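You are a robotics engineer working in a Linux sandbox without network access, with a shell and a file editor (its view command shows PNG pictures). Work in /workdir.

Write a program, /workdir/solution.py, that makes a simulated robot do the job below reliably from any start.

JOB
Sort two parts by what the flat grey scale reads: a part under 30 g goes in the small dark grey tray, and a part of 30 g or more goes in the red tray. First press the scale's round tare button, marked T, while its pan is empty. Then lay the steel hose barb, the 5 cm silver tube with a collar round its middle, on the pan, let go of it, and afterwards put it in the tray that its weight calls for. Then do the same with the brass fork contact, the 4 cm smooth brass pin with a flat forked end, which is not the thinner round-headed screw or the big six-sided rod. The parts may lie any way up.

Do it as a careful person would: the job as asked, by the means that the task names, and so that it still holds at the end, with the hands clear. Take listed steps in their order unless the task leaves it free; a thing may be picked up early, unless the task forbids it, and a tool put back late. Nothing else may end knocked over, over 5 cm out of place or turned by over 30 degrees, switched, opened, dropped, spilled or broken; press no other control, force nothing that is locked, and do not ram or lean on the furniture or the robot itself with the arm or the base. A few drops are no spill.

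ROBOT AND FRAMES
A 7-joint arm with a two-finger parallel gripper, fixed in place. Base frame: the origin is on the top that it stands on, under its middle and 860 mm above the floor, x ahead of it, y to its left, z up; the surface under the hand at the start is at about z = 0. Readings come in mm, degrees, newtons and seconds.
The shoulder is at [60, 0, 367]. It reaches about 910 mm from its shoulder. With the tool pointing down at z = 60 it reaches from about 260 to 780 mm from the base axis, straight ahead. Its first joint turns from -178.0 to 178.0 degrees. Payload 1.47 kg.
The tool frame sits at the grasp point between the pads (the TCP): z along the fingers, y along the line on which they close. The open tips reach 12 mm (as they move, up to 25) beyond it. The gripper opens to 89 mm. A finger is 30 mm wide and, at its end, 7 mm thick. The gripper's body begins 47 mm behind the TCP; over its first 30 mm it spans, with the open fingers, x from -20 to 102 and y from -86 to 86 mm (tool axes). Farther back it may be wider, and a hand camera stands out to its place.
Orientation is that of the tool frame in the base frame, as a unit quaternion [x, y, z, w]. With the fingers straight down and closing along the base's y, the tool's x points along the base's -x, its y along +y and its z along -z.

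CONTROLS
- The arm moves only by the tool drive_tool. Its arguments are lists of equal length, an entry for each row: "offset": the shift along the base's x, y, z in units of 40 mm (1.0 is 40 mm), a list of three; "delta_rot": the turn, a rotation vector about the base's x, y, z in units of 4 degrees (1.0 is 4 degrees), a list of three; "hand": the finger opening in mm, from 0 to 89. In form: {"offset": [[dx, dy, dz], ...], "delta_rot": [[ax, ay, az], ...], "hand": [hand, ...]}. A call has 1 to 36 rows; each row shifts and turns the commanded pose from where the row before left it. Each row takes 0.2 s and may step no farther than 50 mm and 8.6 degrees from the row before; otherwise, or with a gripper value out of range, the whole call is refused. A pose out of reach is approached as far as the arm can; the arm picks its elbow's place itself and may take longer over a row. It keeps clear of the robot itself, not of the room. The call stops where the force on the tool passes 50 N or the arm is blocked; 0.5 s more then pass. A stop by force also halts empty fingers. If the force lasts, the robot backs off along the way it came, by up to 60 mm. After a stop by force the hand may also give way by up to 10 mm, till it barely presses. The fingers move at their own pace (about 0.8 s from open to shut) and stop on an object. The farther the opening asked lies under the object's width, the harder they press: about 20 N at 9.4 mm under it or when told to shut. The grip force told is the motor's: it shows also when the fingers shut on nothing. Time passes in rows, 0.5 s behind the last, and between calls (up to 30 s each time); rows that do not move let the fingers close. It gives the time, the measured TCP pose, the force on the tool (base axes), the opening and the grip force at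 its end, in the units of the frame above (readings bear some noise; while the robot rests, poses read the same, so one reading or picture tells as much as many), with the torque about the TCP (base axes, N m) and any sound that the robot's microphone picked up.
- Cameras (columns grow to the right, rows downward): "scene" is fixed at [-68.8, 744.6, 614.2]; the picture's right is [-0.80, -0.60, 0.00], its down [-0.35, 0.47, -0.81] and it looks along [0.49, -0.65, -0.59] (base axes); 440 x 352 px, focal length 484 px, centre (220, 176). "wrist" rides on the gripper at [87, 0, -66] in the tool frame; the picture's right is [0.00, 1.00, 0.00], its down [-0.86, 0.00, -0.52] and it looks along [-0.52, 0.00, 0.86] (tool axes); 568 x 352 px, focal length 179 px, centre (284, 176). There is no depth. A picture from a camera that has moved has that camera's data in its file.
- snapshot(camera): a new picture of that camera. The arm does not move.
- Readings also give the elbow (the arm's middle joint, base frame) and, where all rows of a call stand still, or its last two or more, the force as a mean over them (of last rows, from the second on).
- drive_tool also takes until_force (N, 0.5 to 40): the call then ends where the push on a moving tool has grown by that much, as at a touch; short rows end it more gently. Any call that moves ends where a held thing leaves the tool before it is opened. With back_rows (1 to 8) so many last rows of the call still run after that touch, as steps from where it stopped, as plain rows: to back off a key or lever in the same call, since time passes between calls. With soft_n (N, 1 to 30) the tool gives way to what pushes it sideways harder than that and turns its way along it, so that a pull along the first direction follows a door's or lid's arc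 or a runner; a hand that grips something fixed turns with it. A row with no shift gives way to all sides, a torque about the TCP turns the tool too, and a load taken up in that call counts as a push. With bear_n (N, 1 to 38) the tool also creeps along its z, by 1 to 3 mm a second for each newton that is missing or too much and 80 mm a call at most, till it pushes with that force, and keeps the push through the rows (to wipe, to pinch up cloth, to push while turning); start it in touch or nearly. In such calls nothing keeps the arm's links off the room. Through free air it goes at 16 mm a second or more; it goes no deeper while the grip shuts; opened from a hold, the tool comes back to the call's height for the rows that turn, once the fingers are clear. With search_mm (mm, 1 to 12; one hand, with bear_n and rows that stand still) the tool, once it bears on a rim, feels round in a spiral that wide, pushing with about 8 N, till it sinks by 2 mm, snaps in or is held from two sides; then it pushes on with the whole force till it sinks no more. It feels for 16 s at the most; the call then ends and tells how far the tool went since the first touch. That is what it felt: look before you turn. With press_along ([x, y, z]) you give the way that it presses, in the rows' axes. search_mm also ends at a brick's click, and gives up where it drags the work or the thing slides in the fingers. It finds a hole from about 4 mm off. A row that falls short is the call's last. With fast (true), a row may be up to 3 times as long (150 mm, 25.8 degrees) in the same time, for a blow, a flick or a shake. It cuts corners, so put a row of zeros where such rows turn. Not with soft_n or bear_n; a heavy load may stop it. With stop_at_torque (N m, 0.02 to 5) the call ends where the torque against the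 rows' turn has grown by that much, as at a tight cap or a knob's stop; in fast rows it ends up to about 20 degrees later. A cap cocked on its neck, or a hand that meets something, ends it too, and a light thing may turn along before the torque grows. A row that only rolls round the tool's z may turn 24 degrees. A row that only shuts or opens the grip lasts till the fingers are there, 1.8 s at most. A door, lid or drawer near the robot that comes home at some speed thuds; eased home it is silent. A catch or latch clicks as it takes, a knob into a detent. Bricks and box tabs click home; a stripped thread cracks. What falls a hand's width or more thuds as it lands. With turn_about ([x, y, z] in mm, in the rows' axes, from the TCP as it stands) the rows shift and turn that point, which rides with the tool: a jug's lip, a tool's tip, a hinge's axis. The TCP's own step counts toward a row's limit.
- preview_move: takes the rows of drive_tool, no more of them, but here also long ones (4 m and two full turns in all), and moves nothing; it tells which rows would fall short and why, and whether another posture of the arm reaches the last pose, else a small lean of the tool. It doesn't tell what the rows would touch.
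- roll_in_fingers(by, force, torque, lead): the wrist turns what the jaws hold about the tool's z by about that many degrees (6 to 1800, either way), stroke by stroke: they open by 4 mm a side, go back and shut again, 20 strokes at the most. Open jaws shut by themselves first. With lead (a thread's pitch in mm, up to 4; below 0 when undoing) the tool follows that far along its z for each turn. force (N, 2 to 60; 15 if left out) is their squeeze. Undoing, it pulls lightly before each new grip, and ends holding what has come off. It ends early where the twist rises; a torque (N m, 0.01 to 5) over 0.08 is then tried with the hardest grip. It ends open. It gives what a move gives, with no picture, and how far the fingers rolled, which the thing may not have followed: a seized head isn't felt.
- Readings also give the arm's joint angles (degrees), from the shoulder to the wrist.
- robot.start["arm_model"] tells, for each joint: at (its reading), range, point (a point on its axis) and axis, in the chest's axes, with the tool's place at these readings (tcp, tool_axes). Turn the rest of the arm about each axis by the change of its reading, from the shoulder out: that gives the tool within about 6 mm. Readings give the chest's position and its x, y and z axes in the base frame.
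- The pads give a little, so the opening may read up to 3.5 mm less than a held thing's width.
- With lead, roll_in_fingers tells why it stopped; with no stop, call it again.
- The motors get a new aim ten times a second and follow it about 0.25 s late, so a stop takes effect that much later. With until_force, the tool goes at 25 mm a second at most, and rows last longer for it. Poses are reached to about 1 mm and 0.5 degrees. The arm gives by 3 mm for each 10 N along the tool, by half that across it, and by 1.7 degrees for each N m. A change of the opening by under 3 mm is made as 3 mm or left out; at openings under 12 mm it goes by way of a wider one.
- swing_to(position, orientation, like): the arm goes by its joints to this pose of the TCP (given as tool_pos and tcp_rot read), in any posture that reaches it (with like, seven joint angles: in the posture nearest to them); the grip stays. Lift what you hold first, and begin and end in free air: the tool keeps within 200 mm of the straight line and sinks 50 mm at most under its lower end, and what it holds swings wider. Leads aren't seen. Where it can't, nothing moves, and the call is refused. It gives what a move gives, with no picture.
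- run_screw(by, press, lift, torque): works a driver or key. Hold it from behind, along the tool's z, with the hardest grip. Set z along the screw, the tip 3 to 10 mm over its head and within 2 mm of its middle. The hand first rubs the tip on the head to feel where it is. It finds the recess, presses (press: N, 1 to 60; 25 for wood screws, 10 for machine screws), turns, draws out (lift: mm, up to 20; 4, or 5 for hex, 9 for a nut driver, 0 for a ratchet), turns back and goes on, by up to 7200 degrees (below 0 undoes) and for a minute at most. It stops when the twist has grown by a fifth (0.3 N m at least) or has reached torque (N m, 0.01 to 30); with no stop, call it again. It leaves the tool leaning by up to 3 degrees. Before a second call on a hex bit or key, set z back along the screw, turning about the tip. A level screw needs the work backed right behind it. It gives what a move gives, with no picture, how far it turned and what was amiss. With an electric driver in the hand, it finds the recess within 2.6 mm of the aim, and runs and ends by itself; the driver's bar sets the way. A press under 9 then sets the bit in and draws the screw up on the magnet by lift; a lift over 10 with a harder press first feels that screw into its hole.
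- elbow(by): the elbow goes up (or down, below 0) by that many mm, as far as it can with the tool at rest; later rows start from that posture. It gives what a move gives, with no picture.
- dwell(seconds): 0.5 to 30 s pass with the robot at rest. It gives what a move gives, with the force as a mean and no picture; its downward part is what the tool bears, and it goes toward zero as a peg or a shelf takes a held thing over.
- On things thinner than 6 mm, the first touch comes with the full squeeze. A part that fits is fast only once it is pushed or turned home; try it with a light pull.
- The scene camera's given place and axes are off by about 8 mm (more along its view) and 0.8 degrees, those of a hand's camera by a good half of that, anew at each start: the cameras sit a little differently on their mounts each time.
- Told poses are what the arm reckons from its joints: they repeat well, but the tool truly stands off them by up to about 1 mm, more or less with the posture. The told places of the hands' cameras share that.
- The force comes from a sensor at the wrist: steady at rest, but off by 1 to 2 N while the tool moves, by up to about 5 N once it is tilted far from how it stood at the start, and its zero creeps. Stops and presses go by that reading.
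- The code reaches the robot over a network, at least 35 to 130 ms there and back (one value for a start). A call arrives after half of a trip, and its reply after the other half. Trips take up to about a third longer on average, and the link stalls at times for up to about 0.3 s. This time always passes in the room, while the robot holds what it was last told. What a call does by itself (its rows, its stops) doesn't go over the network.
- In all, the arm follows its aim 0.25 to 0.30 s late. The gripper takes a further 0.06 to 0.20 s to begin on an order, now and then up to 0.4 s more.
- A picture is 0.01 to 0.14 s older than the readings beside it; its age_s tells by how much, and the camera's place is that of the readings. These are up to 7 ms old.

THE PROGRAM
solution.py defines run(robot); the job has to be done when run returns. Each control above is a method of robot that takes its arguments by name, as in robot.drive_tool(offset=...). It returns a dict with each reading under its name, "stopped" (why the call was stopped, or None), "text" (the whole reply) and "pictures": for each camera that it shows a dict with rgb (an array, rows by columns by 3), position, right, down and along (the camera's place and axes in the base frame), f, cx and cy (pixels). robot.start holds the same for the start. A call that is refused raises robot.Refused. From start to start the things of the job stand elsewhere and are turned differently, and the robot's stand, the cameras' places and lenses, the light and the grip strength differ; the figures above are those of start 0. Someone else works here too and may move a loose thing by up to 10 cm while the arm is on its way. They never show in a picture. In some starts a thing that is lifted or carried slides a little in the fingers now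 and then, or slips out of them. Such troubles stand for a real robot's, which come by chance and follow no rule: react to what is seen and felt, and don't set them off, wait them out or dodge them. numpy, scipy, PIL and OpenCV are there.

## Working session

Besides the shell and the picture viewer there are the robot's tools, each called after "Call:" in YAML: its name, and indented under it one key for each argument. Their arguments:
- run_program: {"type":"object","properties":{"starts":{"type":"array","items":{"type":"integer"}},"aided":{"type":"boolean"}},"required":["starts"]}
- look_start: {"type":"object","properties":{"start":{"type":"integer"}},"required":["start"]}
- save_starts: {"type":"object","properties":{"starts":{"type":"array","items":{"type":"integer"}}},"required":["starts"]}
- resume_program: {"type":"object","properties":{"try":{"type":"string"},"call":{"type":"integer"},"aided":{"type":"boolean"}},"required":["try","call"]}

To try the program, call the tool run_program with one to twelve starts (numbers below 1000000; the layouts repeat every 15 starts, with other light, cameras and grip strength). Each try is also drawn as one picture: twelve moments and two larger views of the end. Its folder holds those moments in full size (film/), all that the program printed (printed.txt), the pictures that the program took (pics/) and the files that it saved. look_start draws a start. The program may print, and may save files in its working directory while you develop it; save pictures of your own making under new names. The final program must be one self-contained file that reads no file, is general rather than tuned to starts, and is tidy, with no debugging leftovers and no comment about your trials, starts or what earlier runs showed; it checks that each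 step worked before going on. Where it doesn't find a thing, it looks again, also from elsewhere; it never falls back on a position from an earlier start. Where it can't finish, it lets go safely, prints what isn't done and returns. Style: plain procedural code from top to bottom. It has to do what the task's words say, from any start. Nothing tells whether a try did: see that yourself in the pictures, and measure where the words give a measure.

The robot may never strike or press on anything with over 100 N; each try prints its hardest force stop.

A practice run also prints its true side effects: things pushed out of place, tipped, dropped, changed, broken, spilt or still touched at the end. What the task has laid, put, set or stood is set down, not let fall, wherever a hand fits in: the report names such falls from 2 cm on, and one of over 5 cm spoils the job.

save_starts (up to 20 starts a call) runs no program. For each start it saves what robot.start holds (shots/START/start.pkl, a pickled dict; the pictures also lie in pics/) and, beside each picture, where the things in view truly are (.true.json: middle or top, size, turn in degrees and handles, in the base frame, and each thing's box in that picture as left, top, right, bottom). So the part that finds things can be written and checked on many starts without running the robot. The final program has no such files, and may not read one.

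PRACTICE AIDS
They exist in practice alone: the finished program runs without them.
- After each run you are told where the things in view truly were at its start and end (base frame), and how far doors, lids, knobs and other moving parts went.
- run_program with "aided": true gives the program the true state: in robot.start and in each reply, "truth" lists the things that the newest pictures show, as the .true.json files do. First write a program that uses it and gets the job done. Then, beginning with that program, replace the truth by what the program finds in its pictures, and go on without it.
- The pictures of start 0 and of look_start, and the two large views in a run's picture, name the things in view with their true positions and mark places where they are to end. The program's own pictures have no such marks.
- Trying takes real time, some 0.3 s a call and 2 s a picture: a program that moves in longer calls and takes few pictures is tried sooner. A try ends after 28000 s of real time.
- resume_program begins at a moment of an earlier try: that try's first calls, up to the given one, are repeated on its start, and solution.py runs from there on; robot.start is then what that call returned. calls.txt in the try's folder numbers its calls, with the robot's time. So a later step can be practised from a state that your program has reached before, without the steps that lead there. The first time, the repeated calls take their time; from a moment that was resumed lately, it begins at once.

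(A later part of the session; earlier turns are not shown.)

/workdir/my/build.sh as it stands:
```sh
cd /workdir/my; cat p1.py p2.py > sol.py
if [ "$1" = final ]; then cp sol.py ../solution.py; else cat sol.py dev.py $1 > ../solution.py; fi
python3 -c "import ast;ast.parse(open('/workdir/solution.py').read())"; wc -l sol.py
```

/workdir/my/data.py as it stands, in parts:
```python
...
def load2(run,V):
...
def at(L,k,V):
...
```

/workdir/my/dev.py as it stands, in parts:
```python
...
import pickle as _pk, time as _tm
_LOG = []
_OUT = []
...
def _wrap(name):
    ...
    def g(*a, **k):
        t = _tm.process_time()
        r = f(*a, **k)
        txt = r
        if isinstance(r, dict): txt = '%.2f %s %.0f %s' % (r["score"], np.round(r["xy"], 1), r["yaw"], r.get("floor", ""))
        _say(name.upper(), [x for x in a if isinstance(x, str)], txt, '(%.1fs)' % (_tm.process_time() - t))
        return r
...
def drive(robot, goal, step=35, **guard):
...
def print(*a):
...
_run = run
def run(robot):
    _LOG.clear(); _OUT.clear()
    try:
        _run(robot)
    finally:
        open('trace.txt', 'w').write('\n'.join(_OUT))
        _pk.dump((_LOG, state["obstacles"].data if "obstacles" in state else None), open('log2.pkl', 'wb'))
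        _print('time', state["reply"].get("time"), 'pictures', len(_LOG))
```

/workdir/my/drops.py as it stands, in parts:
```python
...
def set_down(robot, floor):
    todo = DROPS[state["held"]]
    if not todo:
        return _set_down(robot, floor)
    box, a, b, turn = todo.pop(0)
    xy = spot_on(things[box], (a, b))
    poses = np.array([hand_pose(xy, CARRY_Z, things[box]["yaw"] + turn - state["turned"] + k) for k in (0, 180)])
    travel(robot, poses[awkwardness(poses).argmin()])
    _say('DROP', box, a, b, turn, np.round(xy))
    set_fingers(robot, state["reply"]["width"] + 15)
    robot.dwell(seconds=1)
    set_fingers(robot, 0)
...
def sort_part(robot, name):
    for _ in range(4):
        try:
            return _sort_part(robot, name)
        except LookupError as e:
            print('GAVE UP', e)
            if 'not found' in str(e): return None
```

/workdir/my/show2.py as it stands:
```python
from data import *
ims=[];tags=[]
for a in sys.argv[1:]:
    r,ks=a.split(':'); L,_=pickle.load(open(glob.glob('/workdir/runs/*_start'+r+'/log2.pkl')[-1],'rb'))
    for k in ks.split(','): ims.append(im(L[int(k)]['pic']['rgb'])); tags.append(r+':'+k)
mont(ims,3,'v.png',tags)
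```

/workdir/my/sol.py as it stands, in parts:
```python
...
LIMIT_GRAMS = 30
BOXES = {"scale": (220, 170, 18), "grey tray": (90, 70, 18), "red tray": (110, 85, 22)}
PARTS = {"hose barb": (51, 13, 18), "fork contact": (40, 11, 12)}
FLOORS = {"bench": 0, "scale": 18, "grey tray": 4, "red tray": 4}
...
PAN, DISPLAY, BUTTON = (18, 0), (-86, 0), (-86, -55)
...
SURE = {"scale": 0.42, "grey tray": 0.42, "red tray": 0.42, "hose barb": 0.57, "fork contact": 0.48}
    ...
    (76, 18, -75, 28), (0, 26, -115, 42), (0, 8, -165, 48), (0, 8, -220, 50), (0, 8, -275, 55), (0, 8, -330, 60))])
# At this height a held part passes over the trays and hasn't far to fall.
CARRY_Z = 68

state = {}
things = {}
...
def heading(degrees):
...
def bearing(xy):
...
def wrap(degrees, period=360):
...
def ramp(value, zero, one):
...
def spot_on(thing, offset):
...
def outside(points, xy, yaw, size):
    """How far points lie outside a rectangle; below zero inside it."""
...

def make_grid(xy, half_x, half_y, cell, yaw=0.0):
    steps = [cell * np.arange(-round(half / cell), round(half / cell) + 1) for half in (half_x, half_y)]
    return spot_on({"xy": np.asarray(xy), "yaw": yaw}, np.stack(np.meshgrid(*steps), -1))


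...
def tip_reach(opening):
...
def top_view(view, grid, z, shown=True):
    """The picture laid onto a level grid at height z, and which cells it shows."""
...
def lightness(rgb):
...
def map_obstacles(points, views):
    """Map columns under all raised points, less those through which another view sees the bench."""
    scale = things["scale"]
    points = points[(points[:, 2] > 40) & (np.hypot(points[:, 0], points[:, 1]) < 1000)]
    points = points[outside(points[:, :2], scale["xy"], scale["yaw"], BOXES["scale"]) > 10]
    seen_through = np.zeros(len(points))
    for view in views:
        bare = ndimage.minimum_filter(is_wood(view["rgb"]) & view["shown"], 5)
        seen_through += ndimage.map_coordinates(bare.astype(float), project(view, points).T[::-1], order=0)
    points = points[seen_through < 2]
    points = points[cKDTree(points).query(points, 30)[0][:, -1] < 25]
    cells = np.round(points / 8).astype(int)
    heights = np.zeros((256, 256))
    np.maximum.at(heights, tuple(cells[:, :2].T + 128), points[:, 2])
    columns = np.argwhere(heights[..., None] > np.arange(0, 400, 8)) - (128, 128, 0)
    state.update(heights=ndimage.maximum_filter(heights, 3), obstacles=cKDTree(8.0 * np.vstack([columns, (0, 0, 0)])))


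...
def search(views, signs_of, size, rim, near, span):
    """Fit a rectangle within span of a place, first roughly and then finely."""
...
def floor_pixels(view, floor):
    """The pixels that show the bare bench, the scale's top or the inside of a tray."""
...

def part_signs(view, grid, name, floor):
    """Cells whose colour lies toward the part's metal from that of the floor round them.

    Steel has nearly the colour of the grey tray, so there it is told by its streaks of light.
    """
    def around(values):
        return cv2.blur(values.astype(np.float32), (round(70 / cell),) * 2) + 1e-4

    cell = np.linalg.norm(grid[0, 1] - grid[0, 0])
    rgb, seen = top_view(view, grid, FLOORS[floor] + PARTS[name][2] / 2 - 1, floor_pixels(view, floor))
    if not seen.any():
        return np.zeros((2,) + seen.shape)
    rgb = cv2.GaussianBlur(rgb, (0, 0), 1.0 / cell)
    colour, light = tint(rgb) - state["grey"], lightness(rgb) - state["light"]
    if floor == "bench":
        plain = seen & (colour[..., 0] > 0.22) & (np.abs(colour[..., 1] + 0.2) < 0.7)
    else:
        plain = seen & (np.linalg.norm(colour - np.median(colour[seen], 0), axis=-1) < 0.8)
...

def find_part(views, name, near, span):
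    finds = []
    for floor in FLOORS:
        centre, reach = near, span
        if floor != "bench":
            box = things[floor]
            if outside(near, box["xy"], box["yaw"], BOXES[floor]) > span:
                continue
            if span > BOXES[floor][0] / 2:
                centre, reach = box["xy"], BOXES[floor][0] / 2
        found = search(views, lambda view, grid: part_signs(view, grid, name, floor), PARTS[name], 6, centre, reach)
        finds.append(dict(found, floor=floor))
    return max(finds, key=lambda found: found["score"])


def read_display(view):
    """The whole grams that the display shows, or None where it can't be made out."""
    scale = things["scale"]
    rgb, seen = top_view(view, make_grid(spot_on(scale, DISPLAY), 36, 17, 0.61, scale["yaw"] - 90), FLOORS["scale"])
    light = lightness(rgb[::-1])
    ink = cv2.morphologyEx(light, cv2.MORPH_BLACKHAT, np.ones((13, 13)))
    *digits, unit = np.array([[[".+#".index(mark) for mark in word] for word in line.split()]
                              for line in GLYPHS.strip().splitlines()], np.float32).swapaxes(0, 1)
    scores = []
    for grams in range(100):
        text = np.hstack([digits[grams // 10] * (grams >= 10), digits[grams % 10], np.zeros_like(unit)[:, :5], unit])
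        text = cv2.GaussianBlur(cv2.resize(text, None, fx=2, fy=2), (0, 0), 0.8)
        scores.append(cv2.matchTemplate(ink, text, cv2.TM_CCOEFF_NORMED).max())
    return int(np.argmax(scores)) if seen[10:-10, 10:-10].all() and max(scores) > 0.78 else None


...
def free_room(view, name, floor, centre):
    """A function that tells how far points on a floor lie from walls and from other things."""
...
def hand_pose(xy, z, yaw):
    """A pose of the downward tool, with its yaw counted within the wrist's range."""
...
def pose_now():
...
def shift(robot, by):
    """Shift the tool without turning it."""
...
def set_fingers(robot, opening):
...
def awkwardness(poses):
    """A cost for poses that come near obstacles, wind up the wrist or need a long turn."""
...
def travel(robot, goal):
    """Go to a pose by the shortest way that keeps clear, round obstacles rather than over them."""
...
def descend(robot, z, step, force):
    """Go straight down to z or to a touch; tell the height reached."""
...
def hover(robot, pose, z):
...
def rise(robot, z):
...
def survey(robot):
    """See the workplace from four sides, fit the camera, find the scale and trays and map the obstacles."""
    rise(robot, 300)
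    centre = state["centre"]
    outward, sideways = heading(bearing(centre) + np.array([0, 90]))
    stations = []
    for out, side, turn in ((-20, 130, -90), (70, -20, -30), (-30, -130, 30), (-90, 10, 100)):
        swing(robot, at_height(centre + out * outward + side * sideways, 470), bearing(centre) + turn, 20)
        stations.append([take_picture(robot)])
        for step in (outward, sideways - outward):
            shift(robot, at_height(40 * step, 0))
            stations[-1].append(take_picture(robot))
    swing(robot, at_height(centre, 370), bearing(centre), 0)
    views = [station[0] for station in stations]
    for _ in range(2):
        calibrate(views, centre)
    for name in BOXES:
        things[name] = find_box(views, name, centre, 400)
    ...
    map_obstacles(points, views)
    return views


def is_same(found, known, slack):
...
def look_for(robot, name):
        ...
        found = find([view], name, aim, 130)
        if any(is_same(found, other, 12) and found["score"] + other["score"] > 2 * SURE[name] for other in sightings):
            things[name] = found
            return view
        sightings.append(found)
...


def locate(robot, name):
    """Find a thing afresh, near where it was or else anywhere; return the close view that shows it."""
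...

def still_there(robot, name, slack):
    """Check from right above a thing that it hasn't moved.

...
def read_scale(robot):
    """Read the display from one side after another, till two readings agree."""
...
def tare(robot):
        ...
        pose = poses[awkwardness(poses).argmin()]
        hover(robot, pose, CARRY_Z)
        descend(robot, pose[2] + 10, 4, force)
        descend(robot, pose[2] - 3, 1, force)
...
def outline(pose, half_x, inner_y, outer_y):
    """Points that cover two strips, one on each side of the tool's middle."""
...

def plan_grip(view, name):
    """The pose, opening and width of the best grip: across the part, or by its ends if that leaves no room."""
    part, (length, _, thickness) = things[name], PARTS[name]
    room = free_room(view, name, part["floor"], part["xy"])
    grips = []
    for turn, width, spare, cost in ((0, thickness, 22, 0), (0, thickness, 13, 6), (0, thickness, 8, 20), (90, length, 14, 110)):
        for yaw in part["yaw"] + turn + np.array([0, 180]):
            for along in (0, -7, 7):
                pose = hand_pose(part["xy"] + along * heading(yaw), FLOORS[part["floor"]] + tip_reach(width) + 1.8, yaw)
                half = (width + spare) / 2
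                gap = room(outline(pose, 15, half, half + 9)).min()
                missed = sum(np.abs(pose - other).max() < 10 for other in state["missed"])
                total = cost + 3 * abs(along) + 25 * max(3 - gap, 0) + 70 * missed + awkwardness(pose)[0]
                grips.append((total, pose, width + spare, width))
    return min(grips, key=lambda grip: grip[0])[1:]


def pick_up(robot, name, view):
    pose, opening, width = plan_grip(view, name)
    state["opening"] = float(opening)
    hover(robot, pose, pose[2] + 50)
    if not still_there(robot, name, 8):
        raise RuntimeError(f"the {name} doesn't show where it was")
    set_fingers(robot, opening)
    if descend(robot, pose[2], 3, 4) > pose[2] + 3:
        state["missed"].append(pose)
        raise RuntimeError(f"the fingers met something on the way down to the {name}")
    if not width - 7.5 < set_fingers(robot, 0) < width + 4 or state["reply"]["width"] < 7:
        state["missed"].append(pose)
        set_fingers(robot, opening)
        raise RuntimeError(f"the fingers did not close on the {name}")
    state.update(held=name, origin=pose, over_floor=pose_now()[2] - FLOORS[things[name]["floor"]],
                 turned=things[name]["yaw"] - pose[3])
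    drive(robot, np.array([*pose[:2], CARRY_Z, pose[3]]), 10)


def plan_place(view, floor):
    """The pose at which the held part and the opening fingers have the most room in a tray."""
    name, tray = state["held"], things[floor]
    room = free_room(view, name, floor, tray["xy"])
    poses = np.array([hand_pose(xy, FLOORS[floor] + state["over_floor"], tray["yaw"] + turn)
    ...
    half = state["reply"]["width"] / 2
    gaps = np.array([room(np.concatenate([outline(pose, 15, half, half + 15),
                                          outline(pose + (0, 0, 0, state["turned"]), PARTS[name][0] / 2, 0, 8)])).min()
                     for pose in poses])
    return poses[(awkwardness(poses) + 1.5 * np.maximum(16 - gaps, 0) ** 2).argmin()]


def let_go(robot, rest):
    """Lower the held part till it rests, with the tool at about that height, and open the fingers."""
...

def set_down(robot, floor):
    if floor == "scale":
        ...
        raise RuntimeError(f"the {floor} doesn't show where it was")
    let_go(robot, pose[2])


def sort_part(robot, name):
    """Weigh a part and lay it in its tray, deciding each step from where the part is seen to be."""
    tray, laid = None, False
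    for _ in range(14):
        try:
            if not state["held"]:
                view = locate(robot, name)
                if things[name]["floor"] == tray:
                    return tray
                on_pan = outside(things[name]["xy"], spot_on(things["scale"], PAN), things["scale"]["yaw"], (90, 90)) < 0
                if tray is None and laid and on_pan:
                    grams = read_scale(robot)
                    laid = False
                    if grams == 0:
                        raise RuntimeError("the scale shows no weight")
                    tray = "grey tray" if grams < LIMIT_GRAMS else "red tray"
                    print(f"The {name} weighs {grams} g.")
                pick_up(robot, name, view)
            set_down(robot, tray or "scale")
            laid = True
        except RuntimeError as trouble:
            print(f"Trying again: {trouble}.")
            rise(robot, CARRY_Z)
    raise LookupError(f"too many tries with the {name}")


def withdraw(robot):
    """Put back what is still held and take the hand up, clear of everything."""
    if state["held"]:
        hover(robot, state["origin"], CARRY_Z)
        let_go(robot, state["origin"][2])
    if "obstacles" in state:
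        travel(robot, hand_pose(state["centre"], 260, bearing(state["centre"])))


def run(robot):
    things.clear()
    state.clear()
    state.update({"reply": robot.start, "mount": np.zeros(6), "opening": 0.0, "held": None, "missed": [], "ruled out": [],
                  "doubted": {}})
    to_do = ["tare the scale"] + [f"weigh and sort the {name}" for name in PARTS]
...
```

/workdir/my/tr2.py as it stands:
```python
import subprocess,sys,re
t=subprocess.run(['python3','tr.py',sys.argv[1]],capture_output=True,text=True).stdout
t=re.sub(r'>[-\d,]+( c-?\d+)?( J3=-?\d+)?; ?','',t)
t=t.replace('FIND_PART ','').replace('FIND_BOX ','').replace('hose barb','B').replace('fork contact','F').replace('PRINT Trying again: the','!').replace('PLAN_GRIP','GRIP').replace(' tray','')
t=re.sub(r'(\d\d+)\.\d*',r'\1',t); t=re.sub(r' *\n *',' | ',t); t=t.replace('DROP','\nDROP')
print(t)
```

View /workdir/my/v.png

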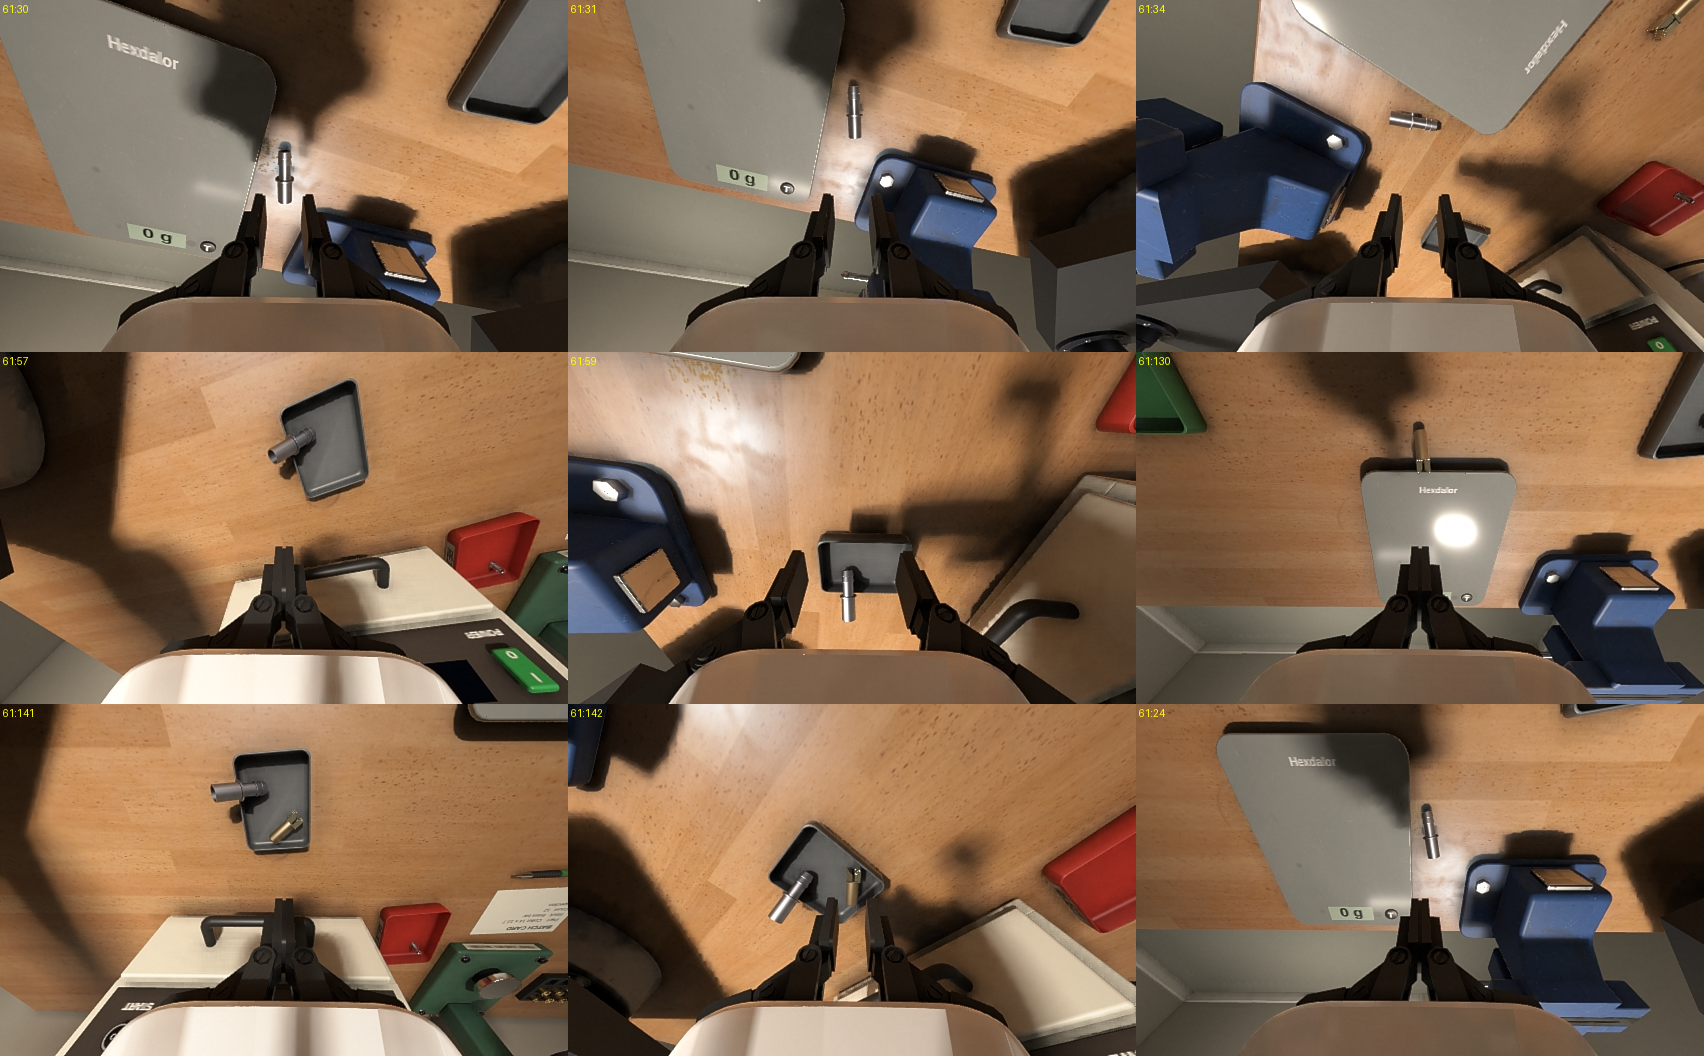

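```bash
cd /workdir/my; cp p1.py p1_v1.py; cp p2.py p2_v1.py; python3 - <<'E'
s=open('p1.py').read()
def rep(a,b):
    global s
    assert s.count(a)==1,(a,s.count(a)); s=s.replace(a,b)
rep('''def make_grid(''','''def outside_box(points, name):
    return outside(points, things[name]["xy"], things[name]["yaw"], BOXES[name])


def make_grid(''')
rep('''    scale = things["scale"]
    points = points[(points[:, 2] > 40) & (np.hypot(points[:, 0], points[:, 1]) < 1000)]
    points = points[outside(points[:, :2], scale["xy"], scale["yaw"], BOXES["scale"]) > 10]
''','''    points = points[(points[:, 2] > 40) & (np.hypot(points[:, 0], points[:, 1]) < 1000)]
    points = points[outside_box(points[:, :2], "scale") > 10]
''')
rep('''            scale = things["scale"]
            signs *= ramp(lightness(rgb) - state["light"], 0.55, 0.25)
            signs *= outside(grid, scale["xy"], scale["yaw"], BOXES["scale"]) > 0
''','''            signs *= ramp(lightness(rgb) - state["light"], 0.55, 0.25) * (outside_box(grid, "scale") > 0)
''')
rep('''def part_signs(view, grid, name, floor):
    """Cells whose colour lies toward the part's metal from that of the floor round them.
''','''def part_signs(view, grid, name, floor, z):
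    """Cells at height z whose colour lies toward the part's metal from that of the floor round them.
''')
rep('''top_view(view, grid, FLOORS[floor] + PARTS[name][2] / 2 - 1, floor_pixels(view, floor))''','''top_view(view, grid, z, floor_pixels(view, floor))''')
a=s.index('def find_part('); b=s.index('def read_display(')
s=s[:a]+'''def leaning_signs(view, grid, name):
    """The signs of a part over all floors together, at the height of the boxes' edges."""
    signs, seen = np.array([part_signs(view, grid, name, floor, 19) for floor in FLOORS]).swapaxes(0, 1)
    return (signs * (seen > 0)).max(0), seen.max(0)


def find_part(views, name, near, span):
    """The best fit of a part that lies flat on one of the floors or leans on the edge of a box."""
    size, finds = PARTS[name], []
    for floor, height in FLOORS.items():
        centre, reach = near, span
        if floor != "bench":
            if outside_box(near, floor) > span:
                continue
            if span > BOXES[floor][0] / 2:
                centre, reach = things[floor]["xy"], BOXES[floor][0] / 2
        z = height + size[2] / 2 - 1
        found = search(views, lambda view, grid: part_signs(view, grid, name, floor, z), size, 6, centre, reach)
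        finds.append(dict(found, floor=floor, leaning=False))
    found = search(views, lambda view, grid: leaning_signs(view, grid, name), size, 6, near, span)
    ends = spot_on(found, [(-0.4 * size[0], 0), (0.4 * size[0], 0)])
    if any(outside_box(ends, box).min() < -3 < 3 < outside_box(ends, box).max() for box in BOXES):
        finds.append(dict(found, floor="bench", leaning=True))
    return max(finds, key=lambda found: found["score"])


'''+s[b:]
open('p1.py','w').write(s)

s=open('p2.py').read()
rep('''        if any(is_same(found, other, 12) and found["score"] + other["score"] > 2 * SURE[name] for other in sightings):
''','''        agreeing = [other["score"] for other in sightings if is_same(found, other, 12)]
        if agreeing and found["score"] > SURE[name] - np.clip(max(agreeing) - SURE[name], -1, 0.07):
''')
a=s.index('def plan_grip('); b=s.index('def plan_place(')
s=s[:a]+'''def plan_grip(view, name):
    """The best grip: square across the part's middle, or, where walls leave no room, off its middle or by its ends."""
    part, (length, _, thickness) = things[name], PARTS[name]
    room = free_room(view, name, part["floor"], part["xy"])
    grips = []
    for turn in (0, *range(60, 121, 6)):
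        aslant, lengthwise = np.abs(heading(turn))
        width = thickness * aslant + length * lengthwise
        play = max(11 - aslant * length / 2, 0) if turn else 17
        for yaw in part["yaw"] + turn + np.array([0, 180]):
            for along in np.unique(np.linspace(-play, play, 5)):
                pose = hand_pose(part["xy"] + along * heading(yaw), FLOORS[part["floor"]] + tip_reach(width) + 1.8, yaw)
                missed = sum(np.linalg.norm((pose - other)[:2]) < 6 and abs(wrap(pose[3] - other[3], 180)) < 15
                             for other in state["missed"])
                cost = (60 + abs(turn - 90)) * bool(turn) + 2 * abs(along) + 70 * missed + awkwardness(pose)[0]
                for spare in (22, 13, 8):
                    half = (width + spare) / 2
                    lacking = 0 if part["leaning"] else max(4 - room(outline(pose, 15, half, half + 9)).min(), 0)
                    grips.append({"cost": cost + (0.1 + 0.2 * lengthwise) * (22 - spare) ** 2 + 8 * lacking ** 2, "pose": pose,
                                  "width": width, "opening": width + spare, "square": not (turn or along or part["leaning"])})
    return min(grips, key=lambda grip: grip["cost"])


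def pick_up(robot, name, view):
    part, grip = things[name], plan_grip(view, name)
    pose, state["opening"] = grip["pose"], float(grip["opening"])
    hover(robot, pose, pose[2] + 55)
    if not still_there(robot, name, 8):
        raise RuntimeError(f"the {name} doesn't show where it was")
    set_fingers(robot, grip["opening"])
    state["missed"].append(pose)
    if descend(robot, pose[2], 3, 4) > pose[2] + (25 if part["leaning"] else 3):
        raise RuntimeError(f"the fingers met something on the way down to the {name}")
    if part["leaning"]:
        shift(robot, (0, 0, 2.5))
    if not max(PARTS[name][2] - 7.5, 7) < set_fingers(robot, 0) < grip["width"] + 4:
        set_fingers(robot, grip["opening"])
        raise RuntimeError(f"the fingers did not close on the {name}")
    over_floor = pose_now()[2] - FLOORS[part["floor"]]
    state.update(held=name, grip=grip, over_floor=over_floor, missed=[])
    drive(robot, np.array([*pose[:2], over_floor + LIFT, pose[3]]), 10)


'''+s[b:]
rep('''    gaps = np.array([room(np.concatenate([outline(pose, 15, half, half + 15),
                                          outline(pose + (0, 0, 0, state["turned"]), PARTS[name][0] / 2, 0, 8)])).min()
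                     for pose in poses])
''','''    gaps = np.array([room(np.concatenate([outline(pose, 15, half, half + 15), outline(pose, PARTS[name][0] / 2, 0, 8)])).min()
                     for pose in poses])
''')
a=s.index('def let_go('); b=s.index('def set_down(')
s=s[:a]+'''def let_go(robot, floor):
    """Lower the held part till it rests on the floor below, and open the fingers."""
    rest, lowest = FLOORS[floor] + state["over_floor"], FLOORS[floor] + tip_reach(state["reply"]["width"]) - 2
    descend(robot, rest + 8, 3, 4)
    if not any(descend(robot, lowest, 1, force) < rest + slack for force, slack in ((2, 2), (3, 5), (7, 10))):
        raise RuntimeError("the part met something on the way down")
    name, state["held"] = state["held"], None
    things[name] = dict(things[name], xy=state["over"][:2], yaw=state["over"][3], score=SURE[name] + 0.1)
    set_fingers(robot, state["reply"]["width"] + 12)
    drive(robot, state["over"] + (0, 0, 20, 0), 10)


'''+s[b:]
rep('''    hover(robot, pose, CARRY_Z)
    if not still_there(robot, floor''','''    hover(robot, pose, state["over_floor"] + LIFT)
    if not still_there(robot, floor''')
rep('''    let_go(robot, pose[2])
''','''    let_go(robot, floor)
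''')
a=s.index('def sort_part('); b=s.index('def run(')
s=s[:a]+'''def sort_part(robot, name):
    """Weigh a part and lay it in its tray, deciding each step from where the part is seen to be.

    A part that couldn't be gripped squarely goes by way of the pan, where it is gripped anew.
    """
    tray, laid = None, False
    for _ in range(16):
        try:
            if not state["held"]:
                view = locate(robot, name)
                if things[name]["floor"] != tray and locate_neighbours(robot, name):
                    view = locate(robot, name)
                if things[name]["floor"] == tray:
                    return tray
                on_pan = outside(things[name]["xy"], spot_on(things["scale"], PAN), things["scale"]["yaw"], (90, 90)) < 0
                if tray is None and laid and on_pan:
                    grams = read_scale(robot)
                    laid = False
                    if grams == 0:
                        raise RuntimeError("the scale shows no weight")
                    tray = "grey tray" if grams < LIMIT_GRAMS else "red tray"
                    print(f"The {name} weighs {grams} g.")
                pick_up(robot, name, view)
            set_down(robot, tray if tray and state["grip"]["square"] else "scale")
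            laid = True
        except RuntimeError as trouble:
            print(f"Trying again: {trouble}.")
            rise(robot, LOW_Z)
    raise LookupError(f"too many tries with the {name}")


def withdraw(robot):
    """Put back what is still held and take the hand up, clear of everything."""
    if state["held"]:
        hover(robot, state["grip"]["pose"], state["over_floor"] + LIFT)
        let_go(robot, things[state["held"]]["floor"])
    if "obstacles" in state:
        travel(robot, hand_pose(state["centre"], 260, bearing(state["centre"])))


'''+s[b:]
rep('''def still_there(''','''def locate_neighbours(robot, name):
    """Find afresh the boxes whose edges lie close to a part, since its fall can shift them; tell if there are any."""
    close = [box for box in BOXES if abs(outside_box(things[name]["xy"], box)) < 40]
    for box in close:
        locate(robot, box)
    return bool(close)


def still_there(''')
s=s.replace('CARRY_Z','LOW_Z')
open('p2.py','w').write(s)
s=open('p1.py').read()
rep('''# At this height a held part passes over the trays and hasn't far to fall.
CARRY_Z = 68
''','''# This far above the bench a held part passes over the trays and hasn't far to fall; the tool is then at about LOW_Z.
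LIFT, LOW_Z = 41, 68
''')
open('p1.py','w').write(s)
s=open('dev.py').read()
rep('''        if isinstance(r, dict): txt = '%.2f %s %.0f %s' % (r["score"], np.round(r["xy"], 1), r["yaw"], r.get("floor", ""))
''','''        if isinstance(r, dict) and "score" in r: txt = '%.2f %s %.0f %s' % (r["score"], np.round(r["xy"], 1), r["yaw"], r.get("floor", "") + " LEAN" * r.get("leaning", 0))
        elif isinstance(r, dict): txt = '%s open %.0f w %.0f cost %.0f %s' % (np.round(r["pose"]), r["opening"], r["width"], r["cost"], 'sq' * r["square"])
''')
open('dev.py','w').write(s)
s=open('drops.py').read()
s=s.replace('CARRY_Z','LOW_Z').replace('- state["turned"]','- (things[state["held"]]["yaw"] - state["grip"]["pose"][3])').replace('for _ in range(4):','for _ in range(2):')
open('drops.py','w').write(s)
E
sh build.sh
cat > t21.py <<'E'
# re-run the part finder on the logged calls; report leaning candidates
from data import *
import sol as V, re, cv2
from multiprocessing import Pool
cv2.setNumThreads(1)
def one(run):
    L=load2(run,V); out=[]; k=0; t0=time.process_time(); n=0
    for line in open(glob.glob('/workdir/runs/'+run+'/trace.txt')[0]):
        if ' picture ' in line: k=int(line.split()[-1])
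        m=re.search(r"FIND_PART \['(.*?)'\] (\S+) \[(.*?)\] (\S+) (.*?) ?\(",line)
        if m and k<len(L)-1:
            name=m.group(1); old=np.array([float(x) for x in m.group(3).split()])
            vs=[L[j]['view'] for j in (1,4,7,10)] if k==12 else [L[k]['view']]
            at(L,13 if k==12 else k,V)
            near,span=(V.state['centre'],350) if k==12 else (V.things[name]['xy'],130)
            f=V.find_part(vs,name,near,span); n+=1
            if f['leaning']: out.append('#%d %s old %s %s new %.2f %s %.0f'%(k,name[:4],m.group(2),old.round(),f['score'],f['xy'].round(),f['yaw']))
    return run+' %.2fs/call '%((time.process_time()-t0)/n)+' | '.join(out)
if __name__=='__main__':
    runs=[r.split('/')[-2] for p in sys.argv[1:] for r in sorted(glob.glob('/workdir/runs/'+p+'/log2.pkl'))]
    with Pool(2) as p: print('\n'.join(x[:1500] for x in p.map(one,runs,1)))
E
time python3 t21.py '015*' '01[2-4]*'
```

```text
873 sol.py
015_start61 0.34s/call #60 hose old 0.44 [370. 179.] new 0.55 [329. 122.] 54 | #63 hose old 0.46 [373. 178.] new 0.59 [330. 122.] 54 | #65 hose old 0.47 [371. 179.] new 0.58 [331. 122.] 53 | #71 hose old 0.47 [371. 179.] new 0.58 [330. 122.] 52 | #73 hose old 0.55 [378. 174.] new 0.56 [332. 123.] 51 | #76 hose old 0.48 [379. 174.] new 0.56 [331. 123.] 48 | #81 hose old 0.39 [402. 158.] new 0.57 [327. 124.] 42 | #85 hose old 0.50 [374. 178.] new 0.58 [330. 122.] 51 | #86 hose old 0.56 [372. 179.] new 0.61 [332. 123.] 54 | #92 hose old 0.25 [317.  98.] new 0.63 [328. 118.] 56 | #93 hose old 0.16 [311. 109.] new 0.38 [327. 120.] 41 | #95 hose old 0.24 [318.  98.] new 0.65 [329. 119.] 56 | #96 hose old 0.19 [337. 130.] new 0.62 [330. 119.] 63
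012_start1 0.48s/call 
012_start2 0.51s/call 
012_start3 0.49s/call 
012_start5 0.49s/call 
013_start49 0.50s/call 
013_start51 0.52s/call 
013_start52 0.54s/call 
013_start53 0.50s/call 
013_start54 0.55s/call 
014_start55 0.53s/call 
014_start56 0.52s/call 
014_start57 0.57s/call 
014_start58 0.52s/call 
014_start59 0.51s/call 
real	1m36.162s
user	3m4.055s
sys	0m1.762s
```

```bash
cd /workdir/my; sed -i 's/^    _say(.PRINT., \*a); _print(\*a)$/    _say("PRINT", *a); QUIET or _print(*a)/; s/^_LOG = \[\]/_LOG = []; QUIET = False/' dev.py; echo 'QUIET = True' >> drops.py; sh build.sh drops.py
```

```text
873 sol.py
```

Call:
run_program:
  starts: [61]
  aided: true

```text
start 61: the program ran to its end; ended at 1344 s after 905 calls; force stops 15, the hardest at 83 N; side effects: none; picture: runs/016_start61/film.png
truly, at the start (base frame, mm): parts scale tare button middle [310.0, 446.0, 19.0], slid to -0.0 (shut 0.0, open 2.0); steel hose barb middle [322.0, 251.0, 9.0], turned -135.0 degrees; parts scale pan top [423.0, 412.0, 18.0], turned -135.0 degrees; count tray top [358.0, 132.0, 4.0], turned -37.0 degrees; brass fork contact middle [587.0, 361.0, 6.0], turned -135.0 degrees; reject tray top [638.0, 141.0, 4.0], turned -38.0 degrees; power switch of the dryer middle [532.0, 97.0, 150.0], turned to 9.0 degrees (shut 9.0, open -9.0); parts scale middle [410.0, 424.0, 9.0], turned -135.0 degrees; heat dial of the dryer middle [427.0, 1.0, 155.0], turned to -90.0 degrees (shut -90.0, open 90.0); grey counting tray middle [358.0, 132.0, 9.0], turned -37.0 degrees; red tray for rejects middle [638.0, 141.0, 11.0], turned -38.0 degrees; start key of the dryer middle [386.0, -54.0, 152.0], slid to -0.0 (shut 0.0, open 2.0); ram of the tester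 middle [810.0, 195.0, 238.0], slid to -0.0 (shut 0.0, open 76.0); drawer of the parts dryer middle [479.0, -6.0, 59.0], slid to 0.0 (shut 0.0, open 160.0); pen middle [684.0, 342.0, 5.0], turned -131.0 degrees; vice jaw middle [148.0, 347.0, 70.0], slid to 0.0 (shut 0.0, open 80.0)
truly, at the end (base frame, mm): parts scale tare button middle [310.0, 446.0, 19.0], slid to -0.0 (shut 0.0, open 2.0); steel hose barb middle [641.0, 153.0, 13.0], turned -25.0 degrees; parts scale pan top [423.0, 412.0, 18.0], turned -135.0 degrees; count tray top [355.0, 129.0, 4.0], turned -35.0 degrees; brass fork contact middle [583.0, 186.0, 6.0], turned -12.0 degrees; reject tray top [641.0, 141.0, 4.0], turned -38.0 degrees; power switch of the dryer middle [532.0, 97.0, 150.0], turned to 9.0 degrees (shut 9.0, open -9.0); parts scale middle [410.0, 424.0, 9.0], turned -135.0 degrees; heat dial of the dryer middle [427.0, 1.0, 155.0], turned to -90.0 degrees (shut -90.0, open 90.0); grey counting tray middle [355.0, 129.0, 9.0], turned -35.0 degrees; vice jaw middle [148.0, 347.0, 70.0], slid to 0.0 (shut 0.0, open 80.0); start key of the dryer middle [386.0, -54.0, 152.0], slid to -0.0 (shut 0.0, open 2.0); drawer of the parts dryer middle [479.0, -6.0, 59.0], slid to 0.0 (shut 0.0, open 160.0); red tray for rejects middle [641.0, 141.0, 11.0], turned -38.0 degrees; pen middle [684.0, 342.0, 5.0], turned -131.0 degrees; threaded nickel sleeve middle [677.0, 138.0, 12.0], turned -18.0 degrees
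truly, parts that move: parts scale tare button slides from 0 (shut) to 2 (open) mm: -0 at the start, -0 to 1.4 on the way, -0 at the end; power switch of the dryer turns from 9 (shut) to -9 (open) degrees: 9 at the start, 9 to 9 on the way, 9 at the end; heat dial of the dryer turns from -90 (shut) to 90 (open) degrees: -90 at the start, -90 to -90 on the way, -90 at the end; start key of the dryer slides from 0 (shut) to 2 (open) mm: -0 at the start, -0 to -0 on the way, -0 at the end; ram of the tester slides from 0 (shut) to 76 (open) mm: -0 at the start, -0 to -0 on the way, 0 at the end; drawer of the parts dryer slides from 0 (shut) to 160 (open) mm: 0 at the start, 0 to 0 on the way, 0 at the end; vice jaw slides from 0 (shut) to 80 (open) mm: 0 at the start, 0 to 0 on the way, 0 at the end; vice screw bar turns from 0 (shut) to 200 (open) degrees: 0 at the start, 0 to 0 on the way, 0 at the end
time 1343.9 pictures 205
```

```bash
cd /workdir/my; python3 tr2.py 016_start61 | tail -n +2 | cut -c1-1700
```

```text
DROP scale 30 -87 90 370 343 | ! B slipped out of the fingers. | #18 TRUE hose (341, 317, 9.0, -51, 97) | B 0.71 342 319 48 bench | #19 B 0.79 340 317 53 bench | GRIP B 340 317 27 53 open 40 w 18 cost 6 sq | #20 B 0.74 336 312 50 bench | >340,317,27,53 g4 =z26 F0.0; (z26 w18 F-0.1) 
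DROP scale 40 -96 0 371 330 | ! B slipped out of the fingers. | #21 TRUE hose (389, 309, 9.0, 34, 97) | B 0.64 393 305 133 bench | #22 B 0.66 392 306 135 bench | #23 scale 0.86 408 425 315 | #24 B 0.70 392 307 132 bench | GRIP B 384 300 24 42 open 73 w 51 cost 88 | #25 B 0.70 389 308 130 bench | >384,300,24,42 g4 =z24 F-0.1; (z24 w52 F0.6) 
DROP red 0 0 20 640 141 | ! B slipped out of the fingers. | #26 TRUE hose (645, 154, 13, 54, 97) | B 0.50 645 155 173 red | #27 B 0.53 655 151 159 red | #28 B 0.54 653 151 158 red | #29 B 0.53 645 155 173 red | #30 B 0.57 660 149 158 red | #31 B 0.54 654 150 158 red | #32 #33 #34 #35 #36 #37 #38 #39 #40 #41 #42 #43 scale 0.79 410 424 315 | grey 0.75 362 132 144 | red 0.84 640 140 142 | B 0.50 655 151 156 red | #44 B 0.53 644 155 172 red | #45 B 0.53 656 150 158 red | #46 B 0.52 653 151 158 red | #47 B 0.51 645 155 173 red | #48 B 0.59 661 148 158 red | #49 B 0.53 657 149 158 red | B 0.49 276 307 59 bench | #50 B 0.41 277 315 72 bench | #51 B 0.39 238 373 135 bench | #52 B 0.48 261 240 45 bench | #53 B 0.43 278 309 59 bench | #54 B 0.44 276 314 65 bench | #55 B 0.48 245 366 135 bench | B 0.41 157 221 144 bench | #56 B 0.50 130 253 136 bench | #57 B 0.47 131 251 136 bench | #58 B 0.43 129 252 135 bench | #59 B 0.39 185 220 25 bench | #60 B 0.45 175 215 3 bench | #61 B 0.48 131 252 136 bench | PRINT GAVE UP the B was not found | PRINT The B lies in the None. | #62 F 0.73 588 361 44 bench | GRIP F 588 362 27 44 open 34 w 12 cost 5 sq | #63 F 0.64 588 360 47 bench | >588,362,26,44 g4 =z27 F-0.2; (z27 w13 F-0.2) 
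DROP scale 112 20 0 504 359 | ! F slipped out of the fingers. | #64 TRUE fork (516, 347, 14, -45, 65) | F 0.73 517 346 136 bench | #65 F 0.56 513 346 146 bench | #66 scale 0.78 410 425 315 | #67 F 0.64 512 346 146 bench | GRIP F 520 342 27 146 open 34 w 12 cost 22 | #68 F 0.33 519 349 134 bench | ! F doesnt show where it was. | #69 F 0.36 515 351 134 bench | #70 F 0.72 517 349 128 bench | #71 scale 0.66 410 424 315 | #72 F 0.74 517 347 132 bench | GRIP F 518 348 27 -48 open 34 w 12 cost 1 sq | >518,348,26,-48 g4 =z26 F0.1 J3=-40; (z26 w13 F0.3) 
DROP scale 118 20 90 508 355 | ! F slipped out of the fingers. | #73 TRUE fork (494, 342, 6.0, 136, 90) | F 0.76 493 340 50 bench | #74 F 0.61 496 340 56 bench | #75 scale 0.89 410 425 315 | #76 F 0.71 495 341 53 bench | GRIP F 502 336 26 137 open 63 w 41 cost 103 | #77 F 0.53 498 339 53 bench | >502,336,26,137 g4 =z25 F0.1; (z25 w39 F0.3) 
DROP grey 0 18 0 351 118 | ! F slipped out of the fingers. | #78 TRUE fork (341, 114, 11, 41, 89) | F 0.77 341 114 134 grey | #79 F 0.76 343 113 134 grey | #80 grey 0.79 355 130 145 | #81 F 0.82 343 111 131 grey | GRIP F 347 117 29 53 open 50 w 42 cost 220 | #82 F 0.70 342 113 138 grey | >348,117,29,53 g4 =z29 F0.2; (z29 w40 F0.5) >580,211,68,53 c11 g8; >614,107,68,-26 c-38 g8 =z68 F0.0 J3=-44 STOP; PRINT Trying again: something is in the hands way. | >598,162,68,-1 c-12 g8 J3=-44; >591,180,68,-26 c-6 g8 J3=-47; 
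DROP red 63 0 90 591 180 | ! F slipped out of the fingers. | >591,180,130,-26 c-4 g8 J3=-53; >620,242,130,-26 c-5 g8 J3=-50; #83 TRUE fork (583, 186, 6.0, -12, 90) | F 0.42 660 150 163 red | #84 F 0.60 710 231 140 bench | #85 F 0.53 656 146 158 red | #86 F 0.47 686 246 140 bench | #87 F 0.53 579 189 65 bench | #88 F 0.53 658 147 163 red | #89 red 0.73 640 140 142 | #90 F 0.45 640 157 162 red | #91 F 0.42 656 148 163 red | #92 F 0.46 661 147 157 red | GRIP F 654 151 31 -23 open 20 w 12 cost 134 | #93 F 0.43 665 148 151 red | >654,151,30,-23 c19 g4 =z39 F0.7 J3=-44 STOP; ! fingers met something on the way down to the F. | #94 TRUE hose (645, 154, 13, 49, 97) | F 0.41 648 155 158 red | #95 F 0.41 649 152 154 red | #96 F 0.45 661 148 154 red | #97 F 0.61 674 258 142 bench | #98 F 0.63 579 186 76 bench | #99 F 0.53 662 146 155 red | #100 red 0.73 640 140 142 | #101 F 0.44 640 157 171 red | #102 F 0.41 656 148 164 red | #103 F 0.43 662 147 154 red | #104 F 0.59 675 259 142 bench | #105 F 0.42 646 152 154 red | #106 F 0.44 658 147 163 red | GRIP F 642 153 31 -17 open 25 w 12 cost 98 | #107 F 0.45 645 155 158 red | ! F doesnt show where it was. | #108 F 0.42 641 157 158 red | #109 F 0.40 640 154 167 red | #110 F 0.45 662 147 155 red | #111 F 0.63 674 259 136 bench | #112 F 0.42 581 192 56 bench | #113 F 0.53 661 146 158 red | #114 red 0.74 640 140 142 | #115 F 0.43 649 155 159 red | #116 F 0.78 709 231 139 bench | #117 F 0.52 659 145 158 red | GRIP F 659 146 31 -22 open 20 w 12 cost 110 sq | >659,146,30,-22 c19 g4 =z38 F-0.1 J3=-47 STOP; ! fingers met something on the way down to the F. | #118 TRUE hose (644, 157, 13, -4.0, 97) | F 0.46 639 159 166 red | #119 F 0.44 640 157 154 r
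```

```bash
cd /workdir/my; grep -n -B1 "STOP" ../runs/016_start61/trace.txt | grep -v "until_force\|^--" | grep -i "stop" | cut -c1-330 | sed -n '1,40p' | awk 'length>0' | cut -c1-300 | grep -v "grown\|touch" | head -24; python3 show2.py 61:26,27,83,84,87,97
```

```text
67:  61.8   at [310.8, 447.5, 43.6] yaw 45 w 0.0 F [-0.1, -0.2, 2.2] E [183.9, 183.0, 567.2] J [55, 38, 6, 117, -8, 25, 21] STOP stopped in row 11: the force on the tool changed by as much as was asked; the commanded pose now lies on the row's line, as far along as the tool got ['heard: click']
600: 534.3   at [605.6, 143.3, 68.0] yaw -1 w 40.3 F [0.7, 0.9, 0.0] E [243.1, 183.9, 513.0] J [53, 53, -44, 102, 49, 47, -14] STOP stopped in row 9: the force on the tool changed by as much as was asked; the commanded pose now lies on the row's line, as far along as the tool got 
699: 623.8   at [654.3, 150.7, 39.6] yaw -23 w 20.1 F [1.2, 0.6, 0.7] E [274.8, 183.8, 460.0] J [48, 64, -44, 86, 53, 52, 8] STOP stopped in row 18: the force on the tool changed by as much as was asked; the commanded pose now lies on the row's line, as far along as the tool got 
896: 794.9   at [659.4, 145.4, 38.8] yaw -22 w 20.1 F [0.2, 0.2, -0.1] E [276.1, 185.9, 451.9] J [48, 66, -47, 85, 56, 54, 6] STOP stopped in row 18: the force on the tool changed by as much as was asked; the commanded pose now lies on the row's line, as far along as the tool got 
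1298:1162.8   at [724.2, 195.0, 233.7] yaw 154 w 63.7 F [0.5, 2.7, 0.6] E [323.0, 48.0, 498.0] J [6, 54, 21, 53, -18, 75, -130] STOP stopped in row 3: the force on the tool changed by as much as was asked; the commanded pose now lies on the row's line, as far along as the tool got 
1303:1169.0   at [686.5, 198.6, 237.9] yaw 101 w 63.4 F [-0.7, 2.4, -0.3] E [281.0, 46.2, 561.0] J [9, 40, 13, 78, -11, 60, -76] STOP stopped in row 10: the force on the tool passed its limit at 50 N (the readings are from after the stop); the commanded pose is now the measured one 
1306:1171.0   at [689.0, 220.5, 242.5] yaw 80 w 64.0 F [-2.2, 1.5, 1.9] E [290.1, 63.0, 544.9] J [13, 43, 10, 69, -8, 66, -57] STOP stopped in row 4: the arm was blocked (hand on something outside); the commanded pose is now the measured one 
1311:1173.1   at [693.6, 220.8, 247.9] yaw 79 w 62.7 F [0.3, 2.2, 0.5] E [293.1, 63.0, 541.0] J [13, 44, 10, 67, -8, 68, -56] STOP stopped in row 2: the force on the tool passed its limit at 71 N (the readings are from after the stop); the commanded pose is now the measured one 
1314:1174.4   at [693.7, 220.0, 249.6] yaw 80 w 60.7 F [0.4, 2.7, 0.5] E [295.9, 63.0, 537.0] J [13, 45, 10, 65, -7, 70, -57] STOP stopped in row 2: the force on the tool passed its limit at 59 N (the readings are from after the stop); the commanded pose is now the measured one 
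1318:1175.6   at [695.4, 219.3, 250.6] yaw 80 w 59.1 F [0.4, 2.1, 0.6] E [296.9, 63.1, 536.1] J [13, 45, 10, 64, -7, 70, -58] STOP stopped in row 2: the force on the tool passed its limit at 67 N (the readings are from after the stop); the commanded pose is now the measured one 
1321:1176.8   at [698.2, 212.6, 255.5] yaw 79 w 60.7 F [0.4, 1.8, 0.8] E [297.1, 59.9, 537.0] J [12, 45, 10, 64, -7, 70, -57] STOP stopped in row 2: the force on the tool passed its limit at 50 N (the readings are from after the stop); the commanded pose is now the measured one 
1324:1178.2   at [701.2, 204.9, 260.5] yaw 79 w 61.7 F [-13.2, -0.5, 3.6] E [298.1, 57.0, 537.1] J [11, 45, 10, 63, -7, 72, -58] STOP stopped in row 2: the force on the tool passed its limit at 51 N (the readings are from after the stop); the commanded pose is now the measured one 
1327:1179.6   at [701.0, 204.9, 260.9] yaw 79 w 61.7 F [-13.7, -0.7, 2.2] E [299.0, 56.9, 535.0] J [11, 46, 11, 62, -7, 72, -59] STOP stopped in row 2: the force on the tool passed its limit at 54 N (the readings are from after the stop); the commanded pose is now the measured one 
1330:1180.8   at [701.3, 204.4, 261.2] yaw 79 w 61.1 F [-15.6, -0.5, 2.8] E [299.9, 59.0, 532.9] J [12, 46, 10, 61, -7, 73, -58] STOP stopped in row 2: the force on the tool passed its limit at 56 N (the readings are from after the stop); the commanded pose is now the measured one 
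1333:1182.1   at [701.6, 204.8, 261.5] yaw 79 w 60.7 F [-10.4, 0.0, 1.9] E [300.0, 57.2, 533.0] J [11, 46, 11, 62, -7, 73, -58] STOP stopped in row 2: the force on the tool passed its limit at 54 N (the readings are from after the stop); the commanded pose is now the measured one 
1336:1183.5   at [701.6, 204.7, 261.9] yaw 79 w 60.4 F [-7.2, 0.4, -1.3] E [301.0, 58.1, 532.1] J [11, 46, 11, 61, -7, 74, -58] STOP stopped in row 2: the force on the tool passed its limit at 55 N (the readings are from after the stop); the commanded pose is now the measured one 
1339:1184.8   at [703.3, 203.6, 261.9] yaw 80 w 57.1 F [-1.1, 1.2, -0.1] E [299.1, 58.1, 534.1] J [11, 46, 10, 62, -7, 72, -59] STOP stopped in row 2: the force on the tool passed its limit at 54 N (the readings are from after the stop); the commanded pose is now the measured one 
1353:1193.2   at [739.3, 156.1, 280.0] yaw 130 w 63.7 F [-2.9, 0.0, -1.0] E [329.1, 49.8, 485.1] J [7, 57, 16, 40, -15, 85, -112] STOP stopped in row 2: the force on the tool passed its limit at 62 N (the readings are from after the stop); the commanded pose is now the measured one 
1491:1326.2   at [719.1, 201.1, 213.0] yaw 146 w 63.4 F [-3.0, 4.3, -2.0] E [321.8, 49.1, 500.0] J [7, 54, 20, 57, -17, 71, -122] STOP stopped in row 4: the force on the tool changed by as much as was asked; the commanded pose now lies on the row's line, as far along as the tool got 
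1494:1327.4   at [718.9, 200.2, 214.6] yaw 146 w 63.7 F [-1.9, 2.5, -0.6] E [321.9, 49.0, 500.9] J [7, 54, 20, 57, -17, 71, -122] STOP stopped in row 1: the force on the tool changed by as much as was asked; the commanded pose now lies on the row's line, as far along as the tool got 
1497:1328.5   at [719.5, 200.3, 215.5] yaw 146 w 63.4 F [-2.1, 2.6, 0.1] E [321.0, 49.1, 501.1] J [7, 54, 20, 57, -17, 71, -122] STOP stopped in row 1: the force on the tool changed by as much as was asked; the commanded pose now lies on the row's line, as far along as the tool got 
1500:1329.7   at [719.8, 200.7, 216.7] yaw 146 w 63.4 F [-2.0, 3.2, 0.1] E [321.9, 49.0, 499.9] J [7, 54, 20, 57, -17, 72, -122] STOP stopped in row 1: the force on the tool changed by as much as was asked; the commanded pose now lies on the row's line, as far along as the tool got 
1507:1335.3   at [725.0, 209.3, 279.7] yaw 125 w 64.0 F [-2.0, 2.2, 1.2] E [326.9, 68.2, 478.9] J [11, 58, 16, 38, -12, 86, -104] STOP stopped in row 1: the force on the tool passed its limit at 83 N (the readings are from after the stop); the commanded pose is now the measured one 
1512:1337.7   at [724.4, 210.6, 278.8] yaw 124 w 63.4 F [-2.4, 2.3, 0.3] E [327.0, 67.8, 479.2] J [11, 58, 16, 38, -12, 86, -103] STOP stopped in row 1: the force on the tool passed its limit at 56 N (the readings are from after the stop); the commanded pose is now the measured one 
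```

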